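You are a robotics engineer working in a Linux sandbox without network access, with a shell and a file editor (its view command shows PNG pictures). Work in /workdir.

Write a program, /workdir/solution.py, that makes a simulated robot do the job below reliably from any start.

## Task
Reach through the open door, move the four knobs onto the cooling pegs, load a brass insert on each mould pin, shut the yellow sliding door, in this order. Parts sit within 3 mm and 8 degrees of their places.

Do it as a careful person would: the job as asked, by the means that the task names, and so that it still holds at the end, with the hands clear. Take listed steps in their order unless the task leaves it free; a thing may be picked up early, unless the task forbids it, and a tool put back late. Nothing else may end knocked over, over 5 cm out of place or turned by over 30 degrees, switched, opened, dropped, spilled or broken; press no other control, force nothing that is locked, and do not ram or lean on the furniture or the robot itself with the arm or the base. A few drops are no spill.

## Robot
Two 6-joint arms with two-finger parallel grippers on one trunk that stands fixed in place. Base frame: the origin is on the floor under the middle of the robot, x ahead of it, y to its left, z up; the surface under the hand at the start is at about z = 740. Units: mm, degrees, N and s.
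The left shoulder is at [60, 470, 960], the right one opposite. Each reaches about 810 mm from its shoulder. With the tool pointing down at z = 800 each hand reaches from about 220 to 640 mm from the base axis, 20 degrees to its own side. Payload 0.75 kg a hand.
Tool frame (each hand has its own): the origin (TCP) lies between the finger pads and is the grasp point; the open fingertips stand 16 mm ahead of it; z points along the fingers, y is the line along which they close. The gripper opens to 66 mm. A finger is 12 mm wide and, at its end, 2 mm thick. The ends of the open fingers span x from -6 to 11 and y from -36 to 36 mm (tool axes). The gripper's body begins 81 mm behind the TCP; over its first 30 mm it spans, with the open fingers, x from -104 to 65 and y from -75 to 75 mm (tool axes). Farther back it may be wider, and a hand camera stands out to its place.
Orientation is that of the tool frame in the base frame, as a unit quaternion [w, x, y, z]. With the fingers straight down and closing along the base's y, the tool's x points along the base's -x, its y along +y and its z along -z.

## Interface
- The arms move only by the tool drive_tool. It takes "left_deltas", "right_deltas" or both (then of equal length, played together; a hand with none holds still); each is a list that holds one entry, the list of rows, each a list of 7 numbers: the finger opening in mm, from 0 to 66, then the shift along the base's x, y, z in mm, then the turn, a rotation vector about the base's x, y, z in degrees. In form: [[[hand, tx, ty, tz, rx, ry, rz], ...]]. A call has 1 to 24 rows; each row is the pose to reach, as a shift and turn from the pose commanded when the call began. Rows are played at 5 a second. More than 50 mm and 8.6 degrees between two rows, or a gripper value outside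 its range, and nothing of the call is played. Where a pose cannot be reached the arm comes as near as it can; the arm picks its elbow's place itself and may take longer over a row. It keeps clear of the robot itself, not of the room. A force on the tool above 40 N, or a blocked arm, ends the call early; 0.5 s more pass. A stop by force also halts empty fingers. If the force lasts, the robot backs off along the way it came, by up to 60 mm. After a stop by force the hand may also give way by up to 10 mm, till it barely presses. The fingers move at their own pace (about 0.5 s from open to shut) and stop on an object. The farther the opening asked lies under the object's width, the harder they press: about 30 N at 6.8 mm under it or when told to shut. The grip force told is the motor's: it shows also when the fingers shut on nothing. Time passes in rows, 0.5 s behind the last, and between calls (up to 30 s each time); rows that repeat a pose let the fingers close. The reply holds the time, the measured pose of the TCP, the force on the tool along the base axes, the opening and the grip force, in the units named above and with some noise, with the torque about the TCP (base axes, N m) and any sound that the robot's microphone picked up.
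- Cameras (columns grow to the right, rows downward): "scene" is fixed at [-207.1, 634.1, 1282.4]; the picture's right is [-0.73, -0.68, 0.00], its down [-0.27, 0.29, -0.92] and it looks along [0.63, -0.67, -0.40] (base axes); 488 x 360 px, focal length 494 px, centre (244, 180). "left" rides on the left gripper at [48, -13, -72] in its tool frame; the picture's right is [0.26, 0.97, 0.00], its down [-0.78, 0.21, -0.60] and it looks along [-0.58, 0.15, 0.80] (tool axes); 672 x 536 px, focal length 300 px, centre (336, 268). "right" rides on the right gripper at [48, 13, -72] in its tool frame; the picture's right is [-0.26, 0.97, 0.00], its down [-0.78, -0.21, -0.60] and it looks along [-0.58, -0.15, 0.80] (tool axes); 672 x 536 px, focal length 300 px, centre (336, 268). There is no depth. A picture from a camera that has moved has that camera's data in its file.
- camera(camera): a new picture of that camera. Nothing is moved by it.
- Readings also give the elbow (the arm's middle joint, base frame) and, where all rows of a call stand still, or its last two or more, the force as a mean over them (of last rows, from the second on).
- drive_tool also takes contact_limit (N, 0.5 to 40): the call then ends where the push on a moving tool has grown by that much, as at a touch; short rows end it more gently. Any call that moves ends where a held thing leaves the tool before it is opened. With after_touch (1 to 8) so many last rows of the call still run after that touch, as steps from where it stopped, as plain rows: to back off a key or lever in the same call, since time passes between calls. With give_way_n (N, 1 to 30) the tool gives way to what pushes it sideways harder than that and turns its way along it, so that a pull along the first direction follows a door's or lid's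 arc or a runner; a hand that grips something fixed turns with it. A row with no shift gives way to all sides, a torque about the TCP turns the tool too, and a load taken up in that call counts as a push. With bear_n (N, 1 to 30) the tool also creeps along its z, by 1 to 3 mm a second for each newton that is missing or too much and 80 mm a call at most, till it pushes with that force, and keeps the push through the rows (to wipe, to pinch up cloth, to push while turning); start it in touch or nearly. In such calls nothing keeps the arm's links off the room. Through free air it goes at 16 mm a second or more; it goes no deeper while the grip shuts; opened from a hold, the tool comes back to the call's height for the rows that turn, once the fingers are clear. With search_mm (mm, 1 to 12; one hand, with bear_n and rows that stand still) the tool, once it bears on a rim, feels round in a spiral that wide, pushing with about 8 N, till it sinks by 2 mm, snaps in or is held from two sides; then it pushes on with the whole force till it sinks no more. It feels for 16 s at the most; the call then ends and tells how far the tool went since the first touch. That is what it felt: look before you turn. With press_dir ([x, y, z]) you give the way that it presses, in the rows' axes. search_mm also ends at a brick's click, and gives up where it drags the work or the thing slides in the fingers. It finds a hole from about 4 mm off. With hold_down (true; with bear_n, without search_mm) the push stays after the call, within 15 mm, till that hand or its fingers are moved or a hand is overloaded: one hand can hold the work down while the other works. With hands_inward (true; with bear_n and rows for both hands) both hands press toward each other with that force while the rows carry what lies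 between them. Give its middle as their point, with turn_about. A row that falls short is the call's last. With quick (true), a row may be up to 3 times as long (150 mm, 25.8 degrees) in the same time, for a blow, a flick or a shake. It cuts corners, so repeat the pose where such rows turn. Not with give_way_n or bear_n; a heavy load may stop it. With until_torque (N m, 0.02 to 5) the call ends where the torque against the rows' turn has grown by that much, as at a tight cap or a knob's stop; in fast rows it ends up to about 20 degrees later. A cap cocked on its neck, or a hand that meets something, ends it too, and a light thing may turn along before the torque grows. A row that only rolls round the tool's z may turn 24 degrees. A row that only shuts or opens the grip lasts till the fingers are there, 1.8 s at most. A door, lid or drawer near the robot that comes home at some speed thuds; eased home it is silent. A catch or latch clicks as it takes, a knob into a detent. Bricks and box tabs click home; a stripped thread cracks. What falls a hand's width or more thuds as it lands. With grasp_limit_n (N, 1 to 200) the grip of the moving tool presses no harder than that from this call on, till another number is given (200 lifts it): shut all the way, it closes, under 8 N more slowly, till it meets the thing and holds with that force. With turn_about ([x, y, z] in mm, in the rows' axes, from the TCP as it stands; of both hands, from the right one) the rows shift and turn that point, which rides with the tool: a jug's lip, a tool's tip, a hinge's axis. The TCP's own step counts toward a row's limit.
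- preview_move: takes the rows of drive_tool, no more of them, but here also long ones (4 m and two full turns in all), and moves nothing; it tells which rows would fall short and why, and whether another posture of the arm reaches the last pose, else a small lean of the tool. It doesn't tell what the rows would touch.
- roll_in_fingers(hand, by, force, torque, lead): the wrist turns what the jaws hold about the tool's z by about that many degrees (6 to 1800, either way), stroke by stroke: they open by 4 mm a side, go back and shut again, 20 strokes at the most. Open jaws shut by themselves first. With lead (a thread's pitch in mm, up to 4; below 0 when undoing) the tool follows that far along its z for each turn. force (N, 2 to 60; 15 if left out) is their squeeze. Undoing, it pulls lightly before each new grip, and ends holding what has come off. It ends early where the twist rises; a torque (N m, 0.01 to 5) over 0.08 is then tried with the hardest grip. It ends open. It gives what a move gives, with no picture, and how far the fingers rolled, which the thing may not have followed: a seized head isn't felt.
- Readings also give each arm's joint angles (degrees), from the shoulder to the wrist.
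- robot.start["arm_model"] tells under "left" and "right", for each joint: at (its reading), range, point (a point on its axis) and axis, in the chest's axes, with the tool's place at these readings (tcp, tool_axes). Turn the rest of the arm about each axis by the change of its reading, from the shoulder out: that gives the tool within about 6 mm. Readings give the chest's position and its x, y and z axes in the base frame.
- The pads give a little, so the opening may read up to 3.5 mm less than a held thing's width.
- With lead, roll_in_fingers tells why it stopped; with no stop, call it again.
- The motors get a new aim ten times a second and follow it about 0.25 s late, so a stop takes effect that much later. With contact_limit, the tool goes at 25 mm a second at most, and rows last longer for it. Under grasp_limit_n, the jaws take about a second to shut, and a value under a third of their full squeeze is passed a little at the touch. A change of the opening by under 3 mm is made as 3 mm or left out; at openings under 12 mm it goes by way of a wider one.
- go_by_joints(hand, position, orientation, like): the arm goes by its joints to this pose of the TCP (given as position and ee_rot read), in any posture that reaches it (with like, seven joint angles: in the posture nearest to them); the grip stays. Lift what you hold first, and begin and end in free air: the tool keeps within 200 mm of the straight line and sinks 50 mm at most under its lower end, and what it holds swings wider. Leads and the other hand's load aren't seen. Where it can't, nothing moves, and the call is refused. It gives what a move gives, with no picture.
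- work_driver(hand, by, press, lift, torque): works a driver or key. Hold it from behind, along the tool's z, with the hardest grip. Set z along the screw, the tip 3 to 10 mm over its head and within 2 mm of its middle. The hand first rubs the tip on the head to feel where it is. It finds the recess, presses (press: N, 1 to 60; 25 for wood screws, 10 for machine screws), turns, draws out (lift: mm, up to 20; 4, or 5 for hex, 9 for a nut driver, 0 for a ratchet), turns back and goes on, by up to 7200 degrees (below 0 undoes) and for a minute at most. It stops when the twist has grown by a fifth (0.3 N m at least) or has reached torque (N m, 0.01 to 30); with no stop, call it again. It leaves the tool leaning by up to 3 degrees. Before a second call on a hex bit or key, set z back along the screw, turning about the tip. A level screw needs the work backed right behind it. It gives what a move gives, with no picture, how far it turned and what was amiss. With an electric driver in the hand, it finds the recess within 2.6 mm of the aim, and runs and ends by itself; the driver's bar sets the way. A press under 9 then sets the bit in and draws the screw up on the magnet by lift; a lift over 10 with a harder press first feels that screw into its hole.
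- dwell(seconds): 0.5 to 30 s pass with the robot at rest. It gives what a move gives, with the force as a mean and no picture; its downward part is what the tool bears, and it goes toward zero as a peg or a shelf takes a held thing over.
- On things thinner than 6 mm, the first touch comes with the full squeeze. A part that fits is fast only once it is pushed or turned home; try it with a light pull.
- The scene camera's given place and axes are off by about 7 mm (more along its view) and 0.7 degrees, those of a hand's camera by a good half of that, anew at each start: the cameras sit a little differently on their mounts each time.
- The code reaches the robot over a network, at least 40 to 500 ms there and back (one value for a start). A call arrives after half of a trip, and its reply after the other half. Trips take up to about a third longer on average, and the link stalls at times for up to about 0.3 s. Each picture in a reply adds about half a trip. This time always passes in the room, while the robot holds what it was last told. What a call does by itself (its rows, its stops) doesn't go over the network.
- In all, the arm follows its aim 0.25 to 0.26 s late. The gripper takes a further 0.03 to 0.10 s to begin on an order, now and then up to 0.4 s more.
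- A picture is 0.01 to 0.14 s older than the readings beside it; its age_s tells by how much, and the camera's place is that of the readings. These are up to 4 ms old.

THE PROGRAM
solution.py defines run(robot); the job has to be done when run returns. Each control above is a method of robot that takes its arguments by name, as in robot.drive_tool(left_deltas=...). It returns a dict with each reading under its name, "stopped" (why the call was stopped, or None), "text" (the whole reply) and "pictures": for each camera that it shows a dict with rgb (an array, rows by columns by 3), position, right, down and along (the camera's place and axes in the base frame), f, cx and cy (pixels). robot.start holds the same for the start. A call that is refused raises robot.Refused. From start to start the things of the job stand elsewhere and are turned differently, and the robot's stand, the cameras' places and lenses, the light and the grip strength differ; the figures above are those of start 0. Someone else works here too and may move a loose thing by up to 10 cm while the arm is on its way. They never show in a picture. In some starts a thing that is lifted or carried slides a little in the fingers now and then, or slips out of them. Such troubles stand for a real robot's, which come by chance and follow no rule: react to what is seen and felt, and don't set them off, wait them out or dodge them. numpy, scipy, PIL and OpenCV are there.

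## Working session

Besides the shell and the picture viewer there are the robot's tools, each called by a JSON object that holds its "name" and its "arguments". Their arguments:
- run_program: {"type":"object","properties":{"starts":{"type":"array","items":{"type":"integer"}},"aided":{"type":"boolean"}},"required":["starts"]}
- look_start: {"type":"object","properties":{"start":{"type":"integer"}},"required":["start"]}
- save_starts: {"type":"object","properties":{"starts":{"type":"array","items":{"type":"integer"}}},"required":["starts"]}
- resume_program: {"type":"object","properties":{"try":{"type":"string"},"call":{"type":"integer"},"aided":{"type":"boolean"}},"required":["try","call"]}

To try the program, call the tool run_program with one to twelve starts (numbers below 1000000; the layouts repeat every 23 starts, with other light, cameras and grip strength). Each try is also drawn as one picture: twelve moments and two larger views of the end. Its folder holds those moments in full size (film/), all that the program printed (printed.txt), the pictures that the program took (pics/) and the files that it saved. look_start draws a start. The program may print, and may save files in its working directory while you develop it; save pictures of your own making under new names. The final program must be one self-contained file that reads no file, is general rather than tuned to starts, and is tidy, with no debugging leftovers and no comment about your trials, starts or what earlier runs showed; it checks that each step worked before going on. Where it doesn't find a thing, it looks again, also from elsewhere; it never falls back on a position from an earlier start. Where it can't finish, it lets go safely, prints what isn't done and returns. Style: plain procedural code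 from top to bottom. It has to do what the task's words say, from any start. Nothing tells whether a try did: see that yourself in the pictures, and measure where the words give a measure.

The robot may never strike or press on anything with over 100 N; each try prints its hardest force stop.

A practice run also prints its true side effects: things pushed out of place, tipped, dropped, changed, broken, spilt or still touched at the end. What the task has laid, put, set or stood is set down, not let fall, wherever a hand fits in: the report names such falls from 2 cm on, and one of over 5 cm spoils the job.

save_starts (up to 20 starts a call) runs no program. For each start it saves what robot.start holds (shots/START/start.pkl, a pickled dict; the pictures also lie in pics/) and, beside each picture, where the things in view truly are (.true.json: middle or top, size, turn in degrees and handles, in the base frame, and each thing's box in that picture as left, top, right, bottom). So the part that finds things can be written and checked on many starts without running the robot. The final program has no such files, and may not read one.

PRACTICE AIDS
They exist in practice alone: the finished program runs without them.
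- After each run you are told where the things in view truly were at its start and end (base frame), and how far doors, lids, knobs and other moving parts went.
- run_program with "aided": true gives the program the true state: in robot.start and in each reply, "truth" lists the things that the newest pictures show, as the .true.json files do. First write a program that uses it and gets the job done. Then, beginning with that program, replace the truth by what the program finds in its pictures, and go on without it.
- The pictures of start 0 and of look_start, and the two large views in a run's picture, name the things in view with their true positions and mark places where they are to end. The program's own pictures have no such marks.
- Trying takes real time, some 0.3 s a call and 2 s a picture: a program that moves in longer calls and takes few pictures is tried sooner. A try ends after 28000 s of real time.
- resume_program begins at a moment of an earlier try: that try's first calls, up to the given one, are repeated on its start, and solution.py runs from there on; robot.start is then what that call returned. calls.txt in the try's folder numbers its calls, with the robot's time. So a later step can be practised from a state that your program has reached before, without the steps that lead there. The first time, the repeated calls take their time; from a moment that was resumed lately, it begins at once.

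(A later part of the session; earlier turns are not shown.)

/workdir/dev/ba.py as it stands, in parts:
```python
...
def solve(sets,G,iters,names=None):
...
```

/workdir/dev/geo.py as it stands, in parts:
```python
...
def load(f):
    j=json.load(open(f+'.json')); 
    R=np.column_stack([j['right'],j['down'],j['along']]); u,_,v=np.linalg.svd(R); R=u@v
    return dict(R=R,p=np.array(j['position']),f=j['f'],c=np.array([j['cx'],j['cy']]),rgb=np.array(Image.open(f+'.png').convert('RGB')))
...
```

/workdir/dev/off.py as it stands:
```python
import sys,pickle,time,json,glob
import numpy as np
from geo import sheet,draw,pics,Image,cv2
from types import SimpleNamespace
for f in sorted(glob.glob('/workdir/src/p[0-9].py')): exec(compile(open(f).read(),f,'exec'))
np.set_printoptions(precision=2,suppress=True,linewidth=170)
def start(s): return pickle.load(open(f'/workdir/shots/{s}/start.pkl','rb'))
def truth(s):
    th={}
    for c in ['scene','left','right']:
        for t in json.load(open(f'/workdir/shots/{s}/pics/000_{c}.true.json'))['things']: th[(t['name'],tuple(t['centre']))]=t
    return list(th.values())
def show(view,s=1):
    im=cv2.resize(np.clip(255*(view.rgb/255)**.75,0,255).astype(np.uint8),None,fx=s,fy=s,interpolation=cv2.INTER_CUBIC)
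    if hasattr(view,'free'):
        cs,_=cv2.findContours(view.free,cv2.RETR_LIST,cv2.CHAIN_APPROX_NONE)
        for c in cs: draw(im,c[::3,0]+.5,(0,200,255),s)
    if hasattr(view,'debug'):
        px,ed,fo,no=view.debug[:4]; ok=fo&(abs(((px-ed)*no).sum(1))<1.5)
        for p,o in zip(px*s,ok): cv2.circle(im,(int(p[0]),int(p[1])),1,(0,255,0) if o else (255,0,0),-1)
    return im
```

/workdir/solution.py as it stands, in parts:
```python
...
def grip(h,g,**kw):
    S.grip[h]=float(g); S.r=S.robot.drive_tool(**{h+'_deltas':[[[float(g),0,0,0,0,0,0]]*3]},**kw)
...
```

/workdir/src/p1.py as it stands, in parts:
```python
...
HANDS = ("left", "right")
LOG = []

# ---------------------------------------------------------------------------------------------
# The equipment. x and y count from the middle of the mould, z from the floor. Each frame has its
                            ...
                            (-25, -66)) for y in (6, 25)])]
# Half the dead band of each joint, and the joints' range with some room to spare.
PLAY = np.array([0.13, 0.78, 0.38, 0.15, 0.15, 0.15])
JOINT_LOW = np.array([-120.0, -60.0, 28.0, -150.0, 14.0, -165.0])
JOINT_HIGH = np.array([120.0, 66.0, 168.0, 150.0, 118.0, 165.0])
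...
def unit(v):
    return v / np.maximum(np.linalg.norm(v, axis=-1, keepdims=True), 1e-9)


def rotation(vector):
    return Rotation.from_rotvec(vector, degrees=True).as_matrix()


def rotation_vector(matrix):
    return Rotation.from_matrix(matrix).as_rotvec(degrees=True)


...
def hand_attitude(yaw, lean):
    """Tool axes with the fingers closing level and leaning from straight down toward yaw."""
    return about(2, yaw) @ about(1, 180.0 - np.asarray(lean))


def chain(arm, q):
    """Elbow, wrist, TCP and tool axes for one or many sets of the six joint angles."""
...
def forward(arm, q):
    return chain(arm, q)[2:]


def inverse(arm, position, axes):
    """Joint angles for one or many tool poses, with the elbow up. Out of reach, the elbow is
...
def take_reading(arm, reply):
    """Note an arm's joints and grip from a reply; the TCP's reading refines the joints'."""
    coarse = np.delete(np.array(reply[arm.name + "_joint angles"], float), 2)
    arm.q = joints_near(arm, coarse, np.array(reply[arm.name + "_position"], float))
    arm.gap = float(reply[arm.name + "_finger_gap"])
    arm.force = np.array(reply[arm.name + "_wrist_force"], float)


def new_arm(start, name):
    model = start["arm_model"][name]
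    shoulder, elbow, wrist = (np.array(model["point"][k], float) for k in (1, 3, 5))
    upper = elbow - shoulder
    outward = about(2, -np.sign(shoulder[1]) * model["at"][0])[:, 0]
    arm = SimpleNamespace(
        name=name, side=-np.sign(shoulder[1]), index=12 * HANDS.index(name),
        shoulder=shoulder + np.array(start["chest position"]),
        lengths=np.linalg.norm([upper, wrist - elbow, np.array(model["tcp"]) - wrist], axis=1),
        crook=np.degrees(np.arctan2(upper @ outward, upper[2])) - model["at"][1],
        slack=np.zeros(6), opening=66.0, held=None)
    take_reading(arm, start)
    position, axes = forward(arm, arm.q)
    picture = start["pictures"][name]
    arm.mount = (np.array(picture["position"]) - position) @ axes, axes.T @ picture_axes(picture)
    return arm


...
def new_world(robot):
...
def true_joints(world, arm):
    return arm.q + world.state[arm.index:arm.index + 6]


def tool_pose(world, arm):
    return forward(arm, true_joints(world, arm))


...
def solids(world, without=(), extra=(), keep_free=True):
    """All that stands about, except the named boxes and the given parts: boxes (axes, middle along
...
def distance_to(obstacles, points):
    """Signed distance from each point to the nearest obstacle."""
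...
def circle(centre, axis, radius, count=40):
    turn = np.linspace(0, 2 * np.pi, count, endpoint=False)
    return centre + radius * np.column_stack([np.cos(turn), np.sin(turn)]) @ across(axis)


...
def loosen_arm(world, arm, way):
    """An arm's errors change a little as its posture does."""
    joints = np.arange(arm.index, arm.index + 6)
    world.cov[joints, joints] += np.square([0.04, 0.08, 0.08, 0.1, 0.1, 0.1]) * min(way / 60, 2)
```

View /workdir/pics/m.png

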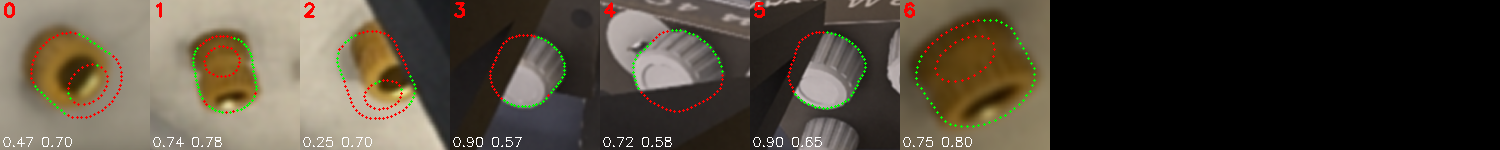

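```bash
cd /workdir; cat > src/p3.py <<'E'


# ---------------------------------------------------------------------------------------------
# Room for the arm, and paths
# ---------------------------------------------------------------------------------------------
def hand_spheres(arm, gap):
    """Centres (tool frame) and radii of spheres that cover the hand and what it holds."""
    spheres = [(x, side * (gap / 2 + y), z, 0.04 * (16.5 - z))
               for z, back, front, inner, outer in FINGER_SECTIONS for side in (-1, 1)
               for x in (back, (back + front) / 2, front) for y in (inner, outer)]
    spheres += [*BODY_SPHERES, (55, 15 * arm.side, -80, 19)]
    if arm.held:
        centre, axis = arm.grip
        spheres += [(*point, 0) for r, h in arm.held.kind.rings
                    for point in circle(centre + h * axis, axis, r, 10)]
    spheres = np.array(spheres, float)
    return spheres[:, :3], spheres[:, 3]


def arm_cones(world, arm):
    elbow, wrist, position, _ = chain(arm, true_joints(world, arm))
    return [((a + b) / 2, unit(b - a), np.linalg.norm(b - a) / 2 + 25, radius, radius)
            for a, b, radius in ((arm.shoulder, elbow, 50), (elbow, wrist, 50), (wrist, position, 110))]


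def other_arm(world, arm):
    return world.arms[arm is world.arms[0]]


def clearance(arm, obstacles, joints, gap):
    """The least distance of the arm from the obstacles at each of these sets of joint angles."""
    centres, radii = hand_spheres(arm, gap)
    radii = np.append(radii, [38] * 4 + [48])
    room = []
    for batch in np.split(joints, range(40, len(joints), 40)):
        elbow, wrist, position, axes = chain(arm, batch)
        points = np.concatenate([position[:, None] + centres @ axes.transpose(0, 2, 1),
                                 np.linspace(wrist, elbow, 6, axis=1)[:, 1:]], axis=1)
        room.append((distance_to(obstacles, points) - radii).min(1))
    return np.concatenate(room)


def reachable(joints):
    return np.all((joints > JOINT_LOW) & (joints < JOINT_HIGH), axis=-1)


def posture_cost(joints):
    """Low for postures far from a straight elbow, a straight wrist and a twisted hand."""
    return (np.maximum(55 - joints[..., 2], 0) / 12 + np.maximum(35 - joints[..., 4], 0) / 10
            + np.maximum(joints[..., 4] - 100, 0) / 15 + (joints[..., 3] / 70) ** 2
            + (joints[..., 5] / 80) ** 2)


def way(start, end):
    """About how far the parts of the hand travel between two sets of joint angles."""
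    return np.linalg.norm((end - start) * [9, 9, 7, 3, 4, 2], axis=-1)


def find_path(world, arm, goal):
    """Joint angles to pass through so that the arm keeps clear of everything, or None."""
    obstacles = solids(world, extra=arm_cones(world, other_arm(world, arm)))
    gap = max(arm.gap, arm.opening)
    ends = np.array([true_joints(world, arm), goal])
    room_at_ends = clearance(arm, obstacles, ends, gap)

    def clear(start, end):
        joints = np.linspace(start, end, 3 + int(way(start, end) / 12))
        needed = np.min(room_at_ends[:, None] - 1.5 + 0.12 * way(ends[:, None], joints), axis=0)
        return np.all(clearance(arm, obstacles, joints, gap) >= np.minimum(needed, PATH_MARGIN))

    if clear(*ends):
        return ends[1:]
    for spread in (0.5, 1.0, 1.6):
        share = np.clip(world.random.uniform(-0.5, 1.5, (400, 1)), 0, 1)
        positions, attitudes = forward(arm, ends[0] + share * (ends[1] - ends[0]))
        positions += spread * world.random.uniform((-130, -70, 0), (20, 70, 150), (400, 3))
        turns = rotation(spread * world.random.normal(0, 14, (400, 3)) * world.random.random((400, 1)))
        nodes = inverse(arm, positions, turns @ attitudes)
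        nodes = nodes[reachable(nodes)]
        nodes = np.vstack([ends, nodes[clearance(arm, obstacles, nodes, gap) > PATH_MARGIN + 5]])
        lengths = way(nodes[:, None], nodes) + 60
        proven = set()
        for _ in range(150):
            total, before = dijkstra(lengths, indices=1, return_predecessors=True)
            if not np.isfinite(total[0]):
                break
            route = [0]
            while route[-1] != 1:
                route.append(before[route[-1]])
            for a, b in zip(route, route[1:]):
                if (a, b) not in proven and not clear(nodes[a], nodes[b]):
                    lengths[a, b] = lengths[b, a] = np.inf
                    break
                proven.add((a, b))
            else:
                return nodes[route[1:]]
    return None


# ---------------------------------------------------------------------------------------------
# Moving. A joint only follows once its command leads it by its play, so the commands do.
# ---------------------------------------------------------------------------------------------
def play(world, arm, commands, **options):
    """Send commanded joint angles as rows. Returns why the arm was stopped, or None."""
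    start, start_axes = forward(arm, arm.command)
    positions, attitudes = forward(arm, np.asarray(commands))
    rows = np.column_stack([np.full(len(positions), arm.opening), positions - start,
                            rotation_vector(attitudes @ start_axes.T)])
    before = arm.q
    reply = world.robot.drive_tool(**{arm.name + "_deltas": [rows.tolist()]}, **options)
    for each in world.arms:
        take_reading(each, reply)
    arm.command = arm.q.copy() if reply["stopped"] else np.array(commands[-1])
    loosen_arm(world, arm, way(before, arm.q))
    carry_along(world, arm)
    TRACE(world, arm, before, reply)
    return reply["stopped"]


def carry_along(world, arm):
    if arm.held:
        position, axes = tool_pose(world, arm)
        arm.held.centre, arm.held.axis = position + axes @ arm.grip[0], axes @ arm.grip[1]


def go(world, arm, goal, pace=28.0, gain=1.0, **options):
    """Move straight in the joints to these true angles, by about pace mm a row."""
    start, change = arm.q, goal - true_joints(world, arm)
    lead = np.where(np.abs(change) > 0.03, np.sign(change) * PLAY, arm.command - start)
    count = 2 + int(way(0, change) / pace)
    share = np.interp(np.arange(1, count + 2), [0, 1, count - 1, count],
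                      [0, 0.5 / (count - 1), 1 - 0.5 / (count - 1), 1])
    commands = start + lead + gain * np.outer(share, change)
    for batch in np.array_split(commands, 1 + count // 24):
        stopped = play(world, arm, batch, **options)
        if stopped:
            return stopped
    moved = arm.q - start
    followed = (np.abs(moved) > 0.12) & (moved * change > 0)
    arm.command = np.where(followed, arm.q + np.sign(moved) * PLAY, arm.command)
    return None


def shifted(world, arm, shift):
    """The true joint angles that shift the TCP so, with the wrist's joints left as they are."""
    joints = true_joints(world, arm)
    target = forward(arm, joints)[0] + shift
    for _ in range(2):
        positions = forward(arm, joints + np.vstack([np.zeros(6), 0.01 * np.eye(6)[:3]]))[0]
        joints[:3] += np.linalg.solve((positions[1:] - positions[0]).T / 0.01, target - positions[0])
    return joints
E
python3 - <<'E'
s=open('/workdir/src/p1.py').read()
s=s.replace('''# Half the dead band''','''# z, and the spans in x and y there
FINGER_SECTIONS = ((16.5, 0, 8.6, -0.9, 1.2), (11, -1.7, 9.8, -0.5, 3), (4, -4.3, 11.3, 0.2, 5.7),
                   (-5, -7.6, 13.2, 1.1, 9.3), (-16, -12, 15.5, 2.2, 13.6), (-29, -17, 18, 3.5, 19.5),
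                   (-43, -23, 28, 5, 25), (-57, -27, 25, 6, 25))
# Middle and radius: the fingers' rail, the brackets on both sides and the wrist.
BODY_SPHERES = (*((0, y, -88, 28) for y in (-52, -26, 0, 26, 52)), (38, 0, -105, 25),
                (-82, 0, -112, 31), (-45, 0, -128, 26), (0, 0, -125, 38), (0, 0, -160, 38),
                (0, 0, -198, 38))
PATH_MARGIN = 22.0
# Half the dead band''')
s=s.replace("        slack=np.zeros(6), opening=66.0, held=None)\n    take_reading(arm, start)\n","        opening=66.0, held=None, grip=None)\n    take_reading(arm, start)\n    arm.command = arm.q.copy()\n")
s=s.replace("LOG = []\n","LOG = []\nTRACE = lambda *a: None\n")
open('/workdir/src/p1.py','w').write(s)
E
cat > dev/e6.py <<'E'


import pickle
STEPS=[]
def TRACE(world,arm,before,reply): pass
def run(robot):
    w=new_world(robot); w.state[24:26]=475,-10; a=w.arms[1]; rng=np.random.default_rng(1)
    go(w,w.arms[0],inverse(w.arms[0],np.array([210,400,990.]),hand_attitude(-25,0)))
    out=[]
    for P,lean in (((430,-50,930),20),((280,-200,850),10)):
        P=np.array(P,float); yaw=np.degrees(np.arctan2(P[1]+470,P[0]-60)); q=inverse(a,P,hand_attitude(yaw,lean))
        for i in range(3): go(w,a,q); print('big',np.round(forward(a,a.q)[0]-P,1),np.round(a.q-q,2))
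        for name,scale,gain,pace in (('A',1.,1.,3.),('B',.8,.8,3.),('C',1,.6,1.),('D',.6,1.,3.)):
            keep=PLAY.copy(); PLAY[:]=keep*scale
            for t in range(5):
                T=P+rng.uniform(-3,3,3); es=[]
                for i in range(4):
                    q0=a.q.copy(); c0=a.command.copy(); g=shifted(w,a,T-forward(a,a.q)[0]); sent=[]
                    globals()['TRACE']=lambda w,a,b,r: sent.append(a.command.copy())
                    go(w,a,g,pace,gain); e=forward(a,a.q)[0]-T; es.append((round(np.hypot(*e[:2]),1),round(e[2],1))); out.append((name,q0,c0,g,sent[-1],a.q.copy(),e))
                print(name,' '.join('%.1f/%.1f'%e for e in es))
            PLAY[:]=keep
    pickle.dump(out,open('fine.pkl','wb'))
E
cat src/p1.py src/p2.py src/p3.py dev/e6.py > solution.py
```

```text
(no output)
```

{"name": "run_program", "arguments": {"starts": [6]}}

```text
start 6: the program ran to its end; ended at 261 s after 168 calls; force stops 0; side effects: none; picture: runs/009_start6/film.png
truly, at the start (base frame, mm): fluted knob middle [458.0, 14.0, 849.0], turned -97.0 degrees; brass insert middle [355.0, 304.0, 749.0], turned 125.0 degrees; fluted knob middle [433.0, -54.0, 849.0], turned -90.0 degrees; brass insert middle [327.0, 183.0, 749.0], turned 99.0 degrees; fluted knob middle [517.0, 33.0, 849.0], turned -90.0 degrees; brass insert middle [348.0, 149.0, 749.0], turned 170.0 degrees; fluted knob middle [517.0, -54.0, 849.0], turned -90.0 degrees; brass insert middle [346.0, 59.0, 749.0], turned -19.0 degrees; yellow sliding door middle [394.0, 373.0, 1003.0], slid to 395.0 (shut 0.0, open 395.0)
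truly, at the end (base frame, mm): fluted knob middle [458.0, 14.0, 849.0], turned -97.0 degrees; brass insert middle [355.0, 304.0, 749.0], turned 125.0 degrees; fluted knob middle [433.0, -54.0, 849.0], turned -90.0 degrees; brass insert middle [327.0, 183.0, 749.0], turned 99.0 degrees; fluted knob middle [517.0, 33.0, 849.0], turned -90.0 degrees; brass insert middle [348.0, 149.0, 749.0], turned 170.0 degrees; fluted knob middle [517.0, -54.0, 849.0], turned -90.0 degrees; brass insert middle [346.0, 59.0, 749.0], turned -19.0 degrees; yellow sliding door middle [394.0, 373.0, 1003.0], slid to 395.0 (shut 0.0, open 395.0); leaflet middle [477.0, -488.0, 873.0], turned -101.0 degrees
truly, parts that move: yellow sliding door slides from 0 (shut) to 395 (open) mm: 395 at the start, 395 to 395 on the way, 395 at the end
big [-1.4 -4.7 -8.2] [-0.54  0.27  0.9   1.09  0.05 -1.09]
big [-1.6  4.   0.8] [ 0.01  0.19 -0.4   1.3  -0.06 -0.09]
big [-4.4  1.8 -4.2] [ 0.14  0.18  0.42  1.08 -0.14  0.31]
A 2.2/0.9 1.7/0.4 1.6/0.5 2.4/-2.2
A 1.9/-0.8 1.3/-3.1 0.8/-1.5 1.3/-2.9
A 1.3/1.0 0.8/-1.7 0.9/0.7 1.4/-1.6
A 0.6/-1.6 0.3/-1.5 0.6/-1.4 0.4/-0.6
A 1.0/-0.2 0.2/0.4 1.8/-4.0 2.5/3.4
B 1.2/-5.3 0.6/-1.3 0.8/-0.9 0.7/-1.1
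B 1.1/-3.9 1.0/-3.6 1.0/-3.8 0.9/-0.3
B 0.8/0.1 0.9/-1.5 1.2/0.8 1.2/-0.3
B 2.7/2.5 0.2/5.9 1.4/6.9 0.3/3.5
B 1.9/0.2 0.9/0.6 0.7/0.5 0.5/0.7
C 0.9/3.7 0.7/2.1 0.9/3.7 0.8/-0.6
C 0.8/1.4 0.7/0.7 0.8/0.7 0.9/-0.6
C 1.7/-0.6 1.7/1.5 0.7/-0.1 0.9/-1.1
C 2.3/3.1 1.6/-6.1 1.1/-1.2 0.4/-2.5
C 1.3/-1.1 0.5/-1.6 1.5/2.2 1.8/-3.9
D 1.4/0.9 0.9/-2.7 1.4/1.5 1.5/1.5
D 1.6/-1.2 1.3/-1.2 1.1/-1.1 0.4/-0.8
D 3.2/-1.6 0.5/-0.8 0.5/-0.4 0.7/-2.2
D 3.0/-4.1 2.9/-4.5 1.9/-0.1 1.4/-4.9
D 0.9/0.8 0.9/1.0 0.8/-0.2 0.7/-1.2
big [-0.5 -2.   5.9] [-0.03 -1.13  0.08 -0.31  1.   -0.29]
big [-0.4  1.  -2. ] [-0.05  0.3   0.11  0.59 -0.55  0.01]
big [ 0.6 -1.1  1.3] [-0.05 -0.25  0.02 -0.41  0.24  0.21]
A 2.3/-0.2 0.7/-1.5 0.8/2.1 2.1/-2.5
A 1.6/0.4 1.2/2.2 2.1/-3.7 2.7/4.2
A 1.9/-2.0 2.4/1.8 2.6/-2.8 1.2/2.7
A 0.7/-2.0 2.0/2.1 2.7/-3.2 2.5/2.2
A 1.4/-1.8 1.2/1.5 0.7/-1.5 0.3/1.3
B 0.7/0.8 0.6/-0.6 0.6/0.8 1.4/-1.5
B 0.4/-0.3 0.4/-0.4 0.2/0.1 0.3/0.7
B 1.9/-0.1 1.2/0.5 1.1/0.2 1.5/0.2
B 2.0/0.8 0.7/0.2 0.6/-0.2 0.7/-0.2
B 1.0/0.6 0.2/-0.1 0.4/-0.3 0.1/0.2
C 1.4/0.0 0.6/0.8 0.1/-1.5 0.4/0.7
C 2.2/1.5 1.4/-2.3 2.6/1.5 0.8/1.4
C 1.5/-1.9 1.7/3.2 2.9/-2.9 2.4/2.4
C 1.1/-1.6 0.8/1.3 0.7/-1.1 2.5/-0.6
C 1.4/0.5 1.3/-0.5 0.5/-0.1 1.3/-2.8
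D 0.3/-0.4 1.3/0.3 1.1/1.2 0.7/0.9
D 0.3/0.8 0.2/0.9 0.2/0.9 0.4/0.9
D 0.8/-1.1 0.6/0.4 1.1/-0.3 0.8/-0.2
D 2.3/0.4 0.1/-0.1 0.2/0.1 0.7/0.3
D 1.3/0.1 0.6/0.5 1.2/1.2 1.1/1.1
```

```bash
cd /workdir/dev; cat > t22.py <<'E'
from off import *
D=pickle.load(open('../runs/009_start6/fine.pkl','rb'))
for part in (D[:80],D[80:]):
  C=np.zeros(6); q00=part[0][1]; print()
  for name,q0,c0,g,c1,q1,e in part[:44]:
    C=C+c1-c0; print(name,'dcmd',(c1-c0)[:3],'moved',q1-q0,'lead',(C-(q1-q00)))
E
python3 t22.py
```

```text
A dcmd [-0.4   2.06 -1.59] moved [-0.1   0.55 -1.42  0.    0.41 -0.1 ] lead [-0.3   1.51 -0.17 -0.   -0.41  0.1 ]
A dcmd [-0.   -1.64  1.04] moved [-0.02 -0.    0.03  0.02  0.29  0.  ] lead [-0.28 -0.13  0.83 -0.02 -0.69  0.1 ]
A dcmd [-0.01  0.03  0.03] moved [-0.01 -0.05  0.06 -0.   -0.01 -0.1 ] lead [-0.28 -0.05  0.8  -0.02 -0.68  0.2 ]
A dcmd [ 0.    1.63 -0.03] moved [ 0.02  0.03  0.4   0.   -0.11  0.  ] lead [-0.3   1.55  0.37 -0.03 -0.57  0.2 ]
A dcmd [-0.46 -1.96 -0.59] moved [-0.49 -0.09 -0.34 -0.03  0.   -0.1 ] lead [-0.27 -0.32  0.12 -0.   -0.57  0.3 ]
A dcmd [-0.15  0.    1.05] moved [-0.01 -0.07  0.5  -0.07 -0.11  0.4 ] lead [-0.41 -0.25  0.67  0.07 -0.46 -0.1 ]
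A dcmd [ 0.02 -0.04 -0.88] moved [-0.09 -0.07 -0.11  0.17 -0.12 -0.3 ] lead [-0.3  -0.22 -0.09 -0.1  -0.34  0.2 ]
A dcmd [-0.05 -0.04  0.85] moved [ 0.   -0.02  0.24 -0.2   0.14  0.3 ] lead [-0.35 -0.24  0.52  0.1  -0.48 -0.1 ]
A dcmd [ 0.41 -0.04 -0.99] moved [ 0.04 -0.07 -0.68  0.01  0.21 -0.2 ] lead [ 0.02 -0.2   0.21  0.09 -0.68  0.1 ]
A dcmd [0.03 0.08 1.04] moved [ 0.06 -0.03  0.5  -0.01 -0.09  0.1 ] lead [-0.01 -0.09  0.75  0.1  -0.59  0.  ]
A dcmd [-0.03 -0.03 -0.91] moved [ 0.03 -0.03 -0.34  0.01  0.04  0.1 ] lead [-0.07 -0.1   0.19  0.09 -0.64 -0.1 ]
A dcmd [-0.26  0.02  0.93] moved [-0.01 -0.04  0.43 -0.    0.04  0.  ] lead [-0.33 -0.04  0.68  0.09 -0.68 -0.1 ]
A dcmd [ 0.77 -0.22  0.09] moved [ 0.43 -0.    0.01 -0.09  0.01  0.1 ] lead [ 0.02 -0.26  0.76  0.18 -0.69 -0.2 ]
A dcmd [ 0.06  0.   -0.01] moved [ 0.12 -0.05  0.06 -0.09 -0.01  0.  ] lead [-0.05 -0.21  0.69  0.28 -0.68 -0.2 ]
A dcmd [-0.23 -0.    0.01] moved [ 0.   -0.04  0.03  0.    0.1   0.  ] lead [-0.28 -0.17  0.67  0.28 -0.77 -0.2 ]
A dcmd [-0.    0.04 -0.84] moved [-0.02 -0.06 -0.    0.09 -0.18  0.  ] lead [-0.26 -0.08 -0.16  0.18 -0.59 -0.2 ]
A dcmd [-0.15  1.85 -0.2 ] moved [-0.12  0.24 -0.19  0.19 -0.11 -0.3 ] lead [-0.29  1.54 -0.17 -0.01 -0.49  0.1 ]
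A dcmd [-0.1  -0.01 -0.02] moved [-0.14  0.03 -0.17  0.09  0.15 -0.1 ] lead [-0.25  1.5  -0.02 -0.1  -0.63  0.2 ]
A dcmd [0.01 0.01 0.8 ] moved [-0.    0.1   0.59 -0.   -0.24  0.  ] lead [-0.23  1.41  0.19 -0.1  -0.39  0.2 ]
A dcmd [ 0.01 -1.61 -1.13] moved [-0.03 -0.02 -1.22  0.02  0.39  0.  ] lead [-0.19 -0.18  0.29 -0.12 -0.78  0.2 ]
B dcmd [-0.26 -0.05  1.6 ] moved [-0.16 -0.18  1.67 -0.12 -0.53  0.  ] lead [-0.29 -0.05  0.22 -0.   -0.25  0.2 ]
B dcmd [-0.07 -0.38 -0.7 ] moved [-0.17 -0.05 -0.66  0.11  0.55  0.1 ] lead [-0.2  -0.37  0.18 -0.11 -0.8   0.1 ]
B dcmd [0.24 0.15 0.71] moved [ 0.02 -0.06  0.02 -0.19  0.    0.2 ] lead [ 0.01 -0.16  0.86  0.08 -0.8  -0.1 ]
B dcmd [ 0.05 -0.01  0.  ] moved [ 0.14 -0.02  0.07  0.01 -0.01  0.1 ] lead [-0.07 -0.15  0.79  0.07 -0.79 -0.2 ]
B dcmd [ 0.08 -0.24  0.12] moved [-0.   -0.    0.12 -0.03  0.01  0.  ] lead [ 0.01 -0.39  0.8   0.1  -0.8  -0.2 ]
B dcmd [0.01 0.   0.01] moved [ 0.01 -0.06  0.06  0.   -0.05  0.  ] lead [ 0.01 -0.33  0.76  0.1  -0.76 -0.2 ]
B dcmd [ 0.   -0.03  0.01] moved [ 0.02 -0.21  0.42  0.21 -0.28 -0.4 ] lead [-0.01 -0.14  0.35 -0.11 -0.48  0.2 ]
B dcmd [ 0.02 -0.22 -0.76] moved [-0.   -0.05 -0.5  -0.    0.12  0.  ] lead [ 0.01 -0.3   0.09 -0.11 -0.6   0.2 ]
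B dcmd [-0.02  0.06 -0.06] moved [ 0.   -0.08 -0.17  0.    0.01  0.  ] lead [-0.01 -0.17  0.21 -0.11 -0.61  0.2 ]
B dcmd [ 0.   -0.01  0.68] moved [ 0.04  0.02  0.22 -0.09  0.01  0.  ] lead [-0.05 -0.2   0.66 -0.02 -0.62  0.2 ]
B dcmd [ 0.03  0.01 -0.72] moved [-0.07 -0.05 -0.29  0.08  0.05  0.  ] lead [ 0.05 -0.14  0.23 -0.1  -0.67  0.2 ]
B dcmd [-0.03  0.01  0.7 ] moved [ 0.01  0.03  0.15 -0.1  -0.11  0.1 ] lead [ 0.   -0.15  0.77 -0.   -0.56  0.1 ]
B dcmd [-0.35  1.91 -1.32] moved [-0.09  0.1  -0.15  0.   -0.1  -0.2 ] lead [-0.26  1.66 -0.4  -0.   -0.47  0.3 ]
B dcmd [ 0.   -0.01 -0.54] moved [-0.01  0.08 -0.67 -0.    0.03  0.2 ] lead [-0.24  1.57 -0.27 -0.   -0.49  0.1 ]
B dcmd [ 0.01  0.02 -0.02] moved [ 0.01  0.11 -0.34  0.    0.07  0.  ] lead [-0.25  1.49  0.05 -0.01 -0.56  0.1 ]
B dcmd [-0.    0.04  0.82] moved [-0.    0.01  0.57 -0.   -0.25  0.  ] lead [-0.24  1.52  0.3  -0.   -0.31  0.1 ]
B dcmd [ 0.24 -2.19  0.93] moved [ 0.04 -0.37  0.65 -0.19  0.15  0.1 ] lead [-0.05 -0.3   0.58  0.18 -0.46  0.  ]
B dcmd [ 0.05 -0.19  0.32] moved [ 0.01 -0.42  0.64  0.   -0.26  0.1 ] lead [-0.   -0.07  0.26  0.18 -0.2  -0.1 ]
B dcmd [ 0.    1.32 -0.64] moved [ 0.04  0.   -0.01 -0.02  0.09  0.1 ] lead [-0.04  1.24 -0.37  0.2  -0.29 -0.2 ]
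B dcmd [ 0.01  0.03 -0.06] moved [ 0.01  0.   -0.03  0.   -0.02  0.  ] lead [-0.03  1.26 -0.4   0.2  -0.27 -0.2 ]
C dcmd [-0.32  0.33 -0.18] moved [ 0.   -0.   -0.09  0.   -0.29 -0.2 ] lead [-0.35  1.6  -0.49  0.2   0.02  0.  ]
C dcmd [ 0.   -0.06  0.86] moved [-0.08  0.13  0.    0.1   0.29  0.2 ] lead [-0.27  1.41  0.36  0.09 -0.27 -0.2 ]
C dcmd [-0.02  0.19 -0.89] moved [-0.07  0.25 -0.75  0.21  0.55 -0.2 ] lead [-0.22  1.35  0.23 -0.12 -0.82  0.  ]
C dcmd [-0.01  0.16  0.86] moved [ 0.01  0.08  0.64 -0.1  -0.37  0.  ] lead [-0.24  1.43  0.45 -0.02 -0.45  0.  ]

A dcmd [ 0.01 -0.26  1.23] moved [ 0.01 -0.5   0.8   0.1   0.1   0.  ] lead [-0.    0.24  0.43 -0.1  -0.1   0.  ]
A dcmd [ 0.01  1.83 -1.17] moved [ 0.    0.75 -0.77 -0.2   0.34  0.3 ] lead [ 0.    1.32  0.03  0.1  -0.44 -0.3 ]
A dcmd [ 0.03 -1.93  0.93] moved [ 0.13 -0.66  0.07  0.01  0.17 -0.1 ] lead [-0.1   0.06  0.89  0.08 -0.6  -0.2 ]
A dcmd [-0.32  1.91  0.  ] moved [-0.02  0.52  0.37 -0.11 -0.22 -0.1 ] lead [-0.4   1.45  0.53  0.19 -0.38 -0.1 ]
A dcmd [ 0.47  0.93 -2.11] moved [-0.03  1.06 -1.65  0.19  0.14 -0.4 ] lead [ 0.1   1.32  0.06  0.   -0.53  0.3 ]
A dcmd [-0.07 -1.65  0.97] moved [-0.01 -0.44  0.2  -0.    0.01  0.  ] lead [ 0.05  0.11  0.84  0.01 -0.54  0.3 ]
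A dcmd [0.   1.92 0.01] moved [ 0.02  0.76  0.33  0.11 -0.3   0.  ] lead [ 0.03  1.27  0.52 -0.1  -0.23  0.3 ]
A dcmd [-0.04 -2.06 -0.9 ] moved [ 0.01 -0.9  -0.58 -0.1   0.35  0.2 ] lead [-0.02  0.11  0.19 -0.01 -0.59  0.1 ]
A dcmd [ 0.3  -0.49  1.67] moved [ 0.07 -0.32  1.19  0.09 -0.4  -0.1 ] lead [ 0.2  -0.06  0.68 -0.1  -0.19  0.2 ]
A dcmd [-0.03 -0.3  -0.81] moved [-0.02 -0.28 -0.52  0.19  0.38  0.  ] lead [ 0.19 -0.08  0.39 -0.29 -0.57  0.2 ]
A dcmd [-0.07  1.66  1.02] moved [ 0.06  0.42  0.47 -0.38 -0.06  0.3 ] lead [ 0.06  1.16  0.93  0.09 -0.51 -0.1 ]
A dcmd [ 0.13 -1.89 -0.94] moved [ 0.09 -0.77 -0.19  0.2  -0.01 -0.4 ] lead [ 0.1   0.04  0.18 -0.11 -0.5   0.3 ]
A dcmd [-1.21  2.46 -0.2 ] moved [-0.7   1.14 -0.03  0.   -0.3   0.1 ] lead [-0.4   1.36  0.01 -0.11 -0.2   0.2 ]
A dcmd [-0.04 -1.89  0.01] moved [-0.22 -0.54 -0.19  0.09 -0.01  0.  ] lead [-0.23  0.    0.21 -0.2  -0.19  0.2 ]
A dcmd [0.41 1.76 0.94] moved [ 0.02  0.5   0.52  0.11 -0.05 -0.3 ] lead [ 0.16  1.27  0.62 -0.31 -0.14  0.5 ]
A dcmd [-0.04 -1.88 -1.05] moved [-0.05 -0.44 -0.63  0.08  0.06  0.  ] lead [ 0.17 -0.17  0.19 -0.39 -0.2   0.5 ]
A dcmd [0.19 1.7  0.92] moved [ 0.16  0.33  0.33  0.12 -0.09 -0.1 ] lead [ 0.21  1.2   0.79 -0.51 -0.1   0.6 ]
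A dcmd [ 0.13 -1.78 -0.87] moved [ 0.41 -0.42 -0.18 -0.29  0.12  0.2 ] lead [-0.08 -0.16  0.1  -0.22 -0.22  0.4 ]
A dcmd [-0.44  1.8   0.  ] moved [ 0.03  0.52 -0.03 -0.29 -0.12  0.8 ] lead [-0.55  1.12  0.12  0.07 -0.1  -0.4 ]
A dcmd [ 0.1  -1.88  0.83] moved [-0.07 -0.51  0.05 -0.03  0.13 -0.1 ] lead [-0.37 -0.26  0.9   0.1  -0.23 -0.3 ]
B dcmd [ 0.91 -0.21  0.25] moved [ 0.72 -0.62  0.49 -0.09  0.1   0.2 ] lead [-0.19  0.16  0.65  0.19 -0.34 -0.5 ]
B dcmd [ 0.09  1.41 -0.68] moved [ 0.01  0.34 -0.13  0.5  -0.1  -0.9 ] lead [-0.11  1.22  0.1  -0.31 -0.24  0.4 ]
B dcmd [-0.35 -1.39  0.68] moved [-0.11 -0.27  0.05 -0.11  0.06  0.2 ] lead [-0.34  0.11  0.74 -0.21 -0.3   0.2 ]
B dcmd [0.21 1.34 0.01] moved [-0.04  0.32  0.08 -0.11  0.08  0.2 ] lead [-0.09  1.14  0.68 -0.09 -0.38 -0.  ]
B dcmd [-0.57  0.54 -1.3 ] moved [-0.41  0.69 -0.87  0.1  -0.01 -0.3 ] lead [-0.25  0.99  0.24 -0.19 -0.37  0.3 ]
B dcmd [ 0.25 -0.01 -0.03] moved [-0.02  0.07 -0.07  0.09 -0.07 -0.1 ] lead [ 0.02  0.91  0.28 -0.28 -0.3   0.4 ]
B dcmd [-0.03 -1.25  0.63] moved [ 0.04 -0.14  0.08 -0.09 -0.    0.  ] lead [-0.05 -0.21  0.83 -0.19 -0.3   0.4 ]
B dcmd [ 0.02  0.02 -0.01] moved [ 0.02 -0.16  0.09  0.01 -0.02  0.  ] lead [-0.05 -0.02  0.73 -0.2  -0.28  0.4 ]
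B dcmd [0.31 1.37 0.32] moved [0.1  0.28 0.4  0.   0.   0.2 ] lead [ 0.16  1.06  0.65 -0.2  -0.28  0.2 ]
B dcmd [ 0.02  0.08 -0.73] moved [ 0.03 -0.04 -0.08  0.11  0.03 -0.2 ] lead [ 0.14  1.19  0.   -0.32 -0.31  0.4 ]
B dcmd [-0.02 -0.   -0.03] moved [ 0.01  0.13 -0.11  0.   -0.02  0.  ] lead [ 0.11  1.05  0.08 -0.32 -0.29  0.4 ]
B dcmd [0.   0.01 0.59] moved [ 0.02  0.   -0.   -0.23 -0.    0.4 ] lead [ 0.09  1.06  0.68 -0.09 -0.29 -0.  ]
B dcmd [-0.85 -1.96  0.32] moved [-0.34 -0.84  0.19 -0.31  0.01  0.3 ] lead [-0.43 -0.06  0.81  0.22 -0.3  -0.3 ]
B dcmd [-0.16 -0.03  0.2 ] moved [-0.32 -0.03  0.17  0.03  0.05 -0.1 ] lead [-0.27 -0.06  0.84  0.19 -0.35 -0.2 ]
B dcmd [0.3  0.01 0.03] moved [ 0.01 -0.02  0.14  0.   -0.16 -0.2 ] lead [ 0.02 -0.03  0.73  0.19 -0.19 -0.  ]
B dcmd [-0.   -0.01 -0.01] moved [ 0.   -0.01  0.02  0.    0.01  0.  ] lead [ 0.02 -0.03  0.7   0.19 -0.2  -0.  ]
B dcmd [ 0.57  1.61 -0.01] moved [ 0.57  0.34  0.05  0.19 -0.01  0.2 ] lead [ 0.02  1.24  0.64 -0.   -0.19 -0.2 ]
B dcmd [ 0.14  0.11 -0.57] moved [ 0.02  0.17 -0.08  0.41  0.09 -0.5 ] lead [ 0.13  1.18  0.16 -0.41 -0.28  0.3 ]
B dcmd [ 0.    0.   -0.02] moved [ 0.01  0.11 -0.11  0.   -0.01 -0.1 ] lead [ 0.12  1.07  0.25 -0.41 -0.27  0.4 ]
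B dcmd [-0.01 -1.23  0.55] moved [ 0.02 -0.11  0.02 -0.09  0.11  0.2 ] lead [ 0.1  -0.05  0.78 -0.32 -0.38  0.2 ]
C dcmd [-0.63  1.43 -0.83] moved [-0.21  0.17 -0.29 -0.4  -0.08  0.3 ] lead [-0.32  1.21  0.24  0.09 -0.3  -0.1 ]
C dcmd [-0.1  -1.64  0.87] moved [-0.09 -0.29  0.21  0.01  0.1  -0.3 ] lead [-0.34 -0.13  0.89  0.08 -0.4   0.2 ]
C dcmd [-0.04  1.68 -0.81] moved [-0.18  0.46 -0.09  0.31 -0.18  0.1 ] lead [-0.19  1.09  0.17 -0.23 -0.22  0.1 ]
C dcmd [-0.   -1.75  0.79] moved [-0.03 -0.47  0.13  0.09  0.15 -0.1 ] lead [-0.16 -0.2   0.83 -0.31 -0.37  0.2 ]
```

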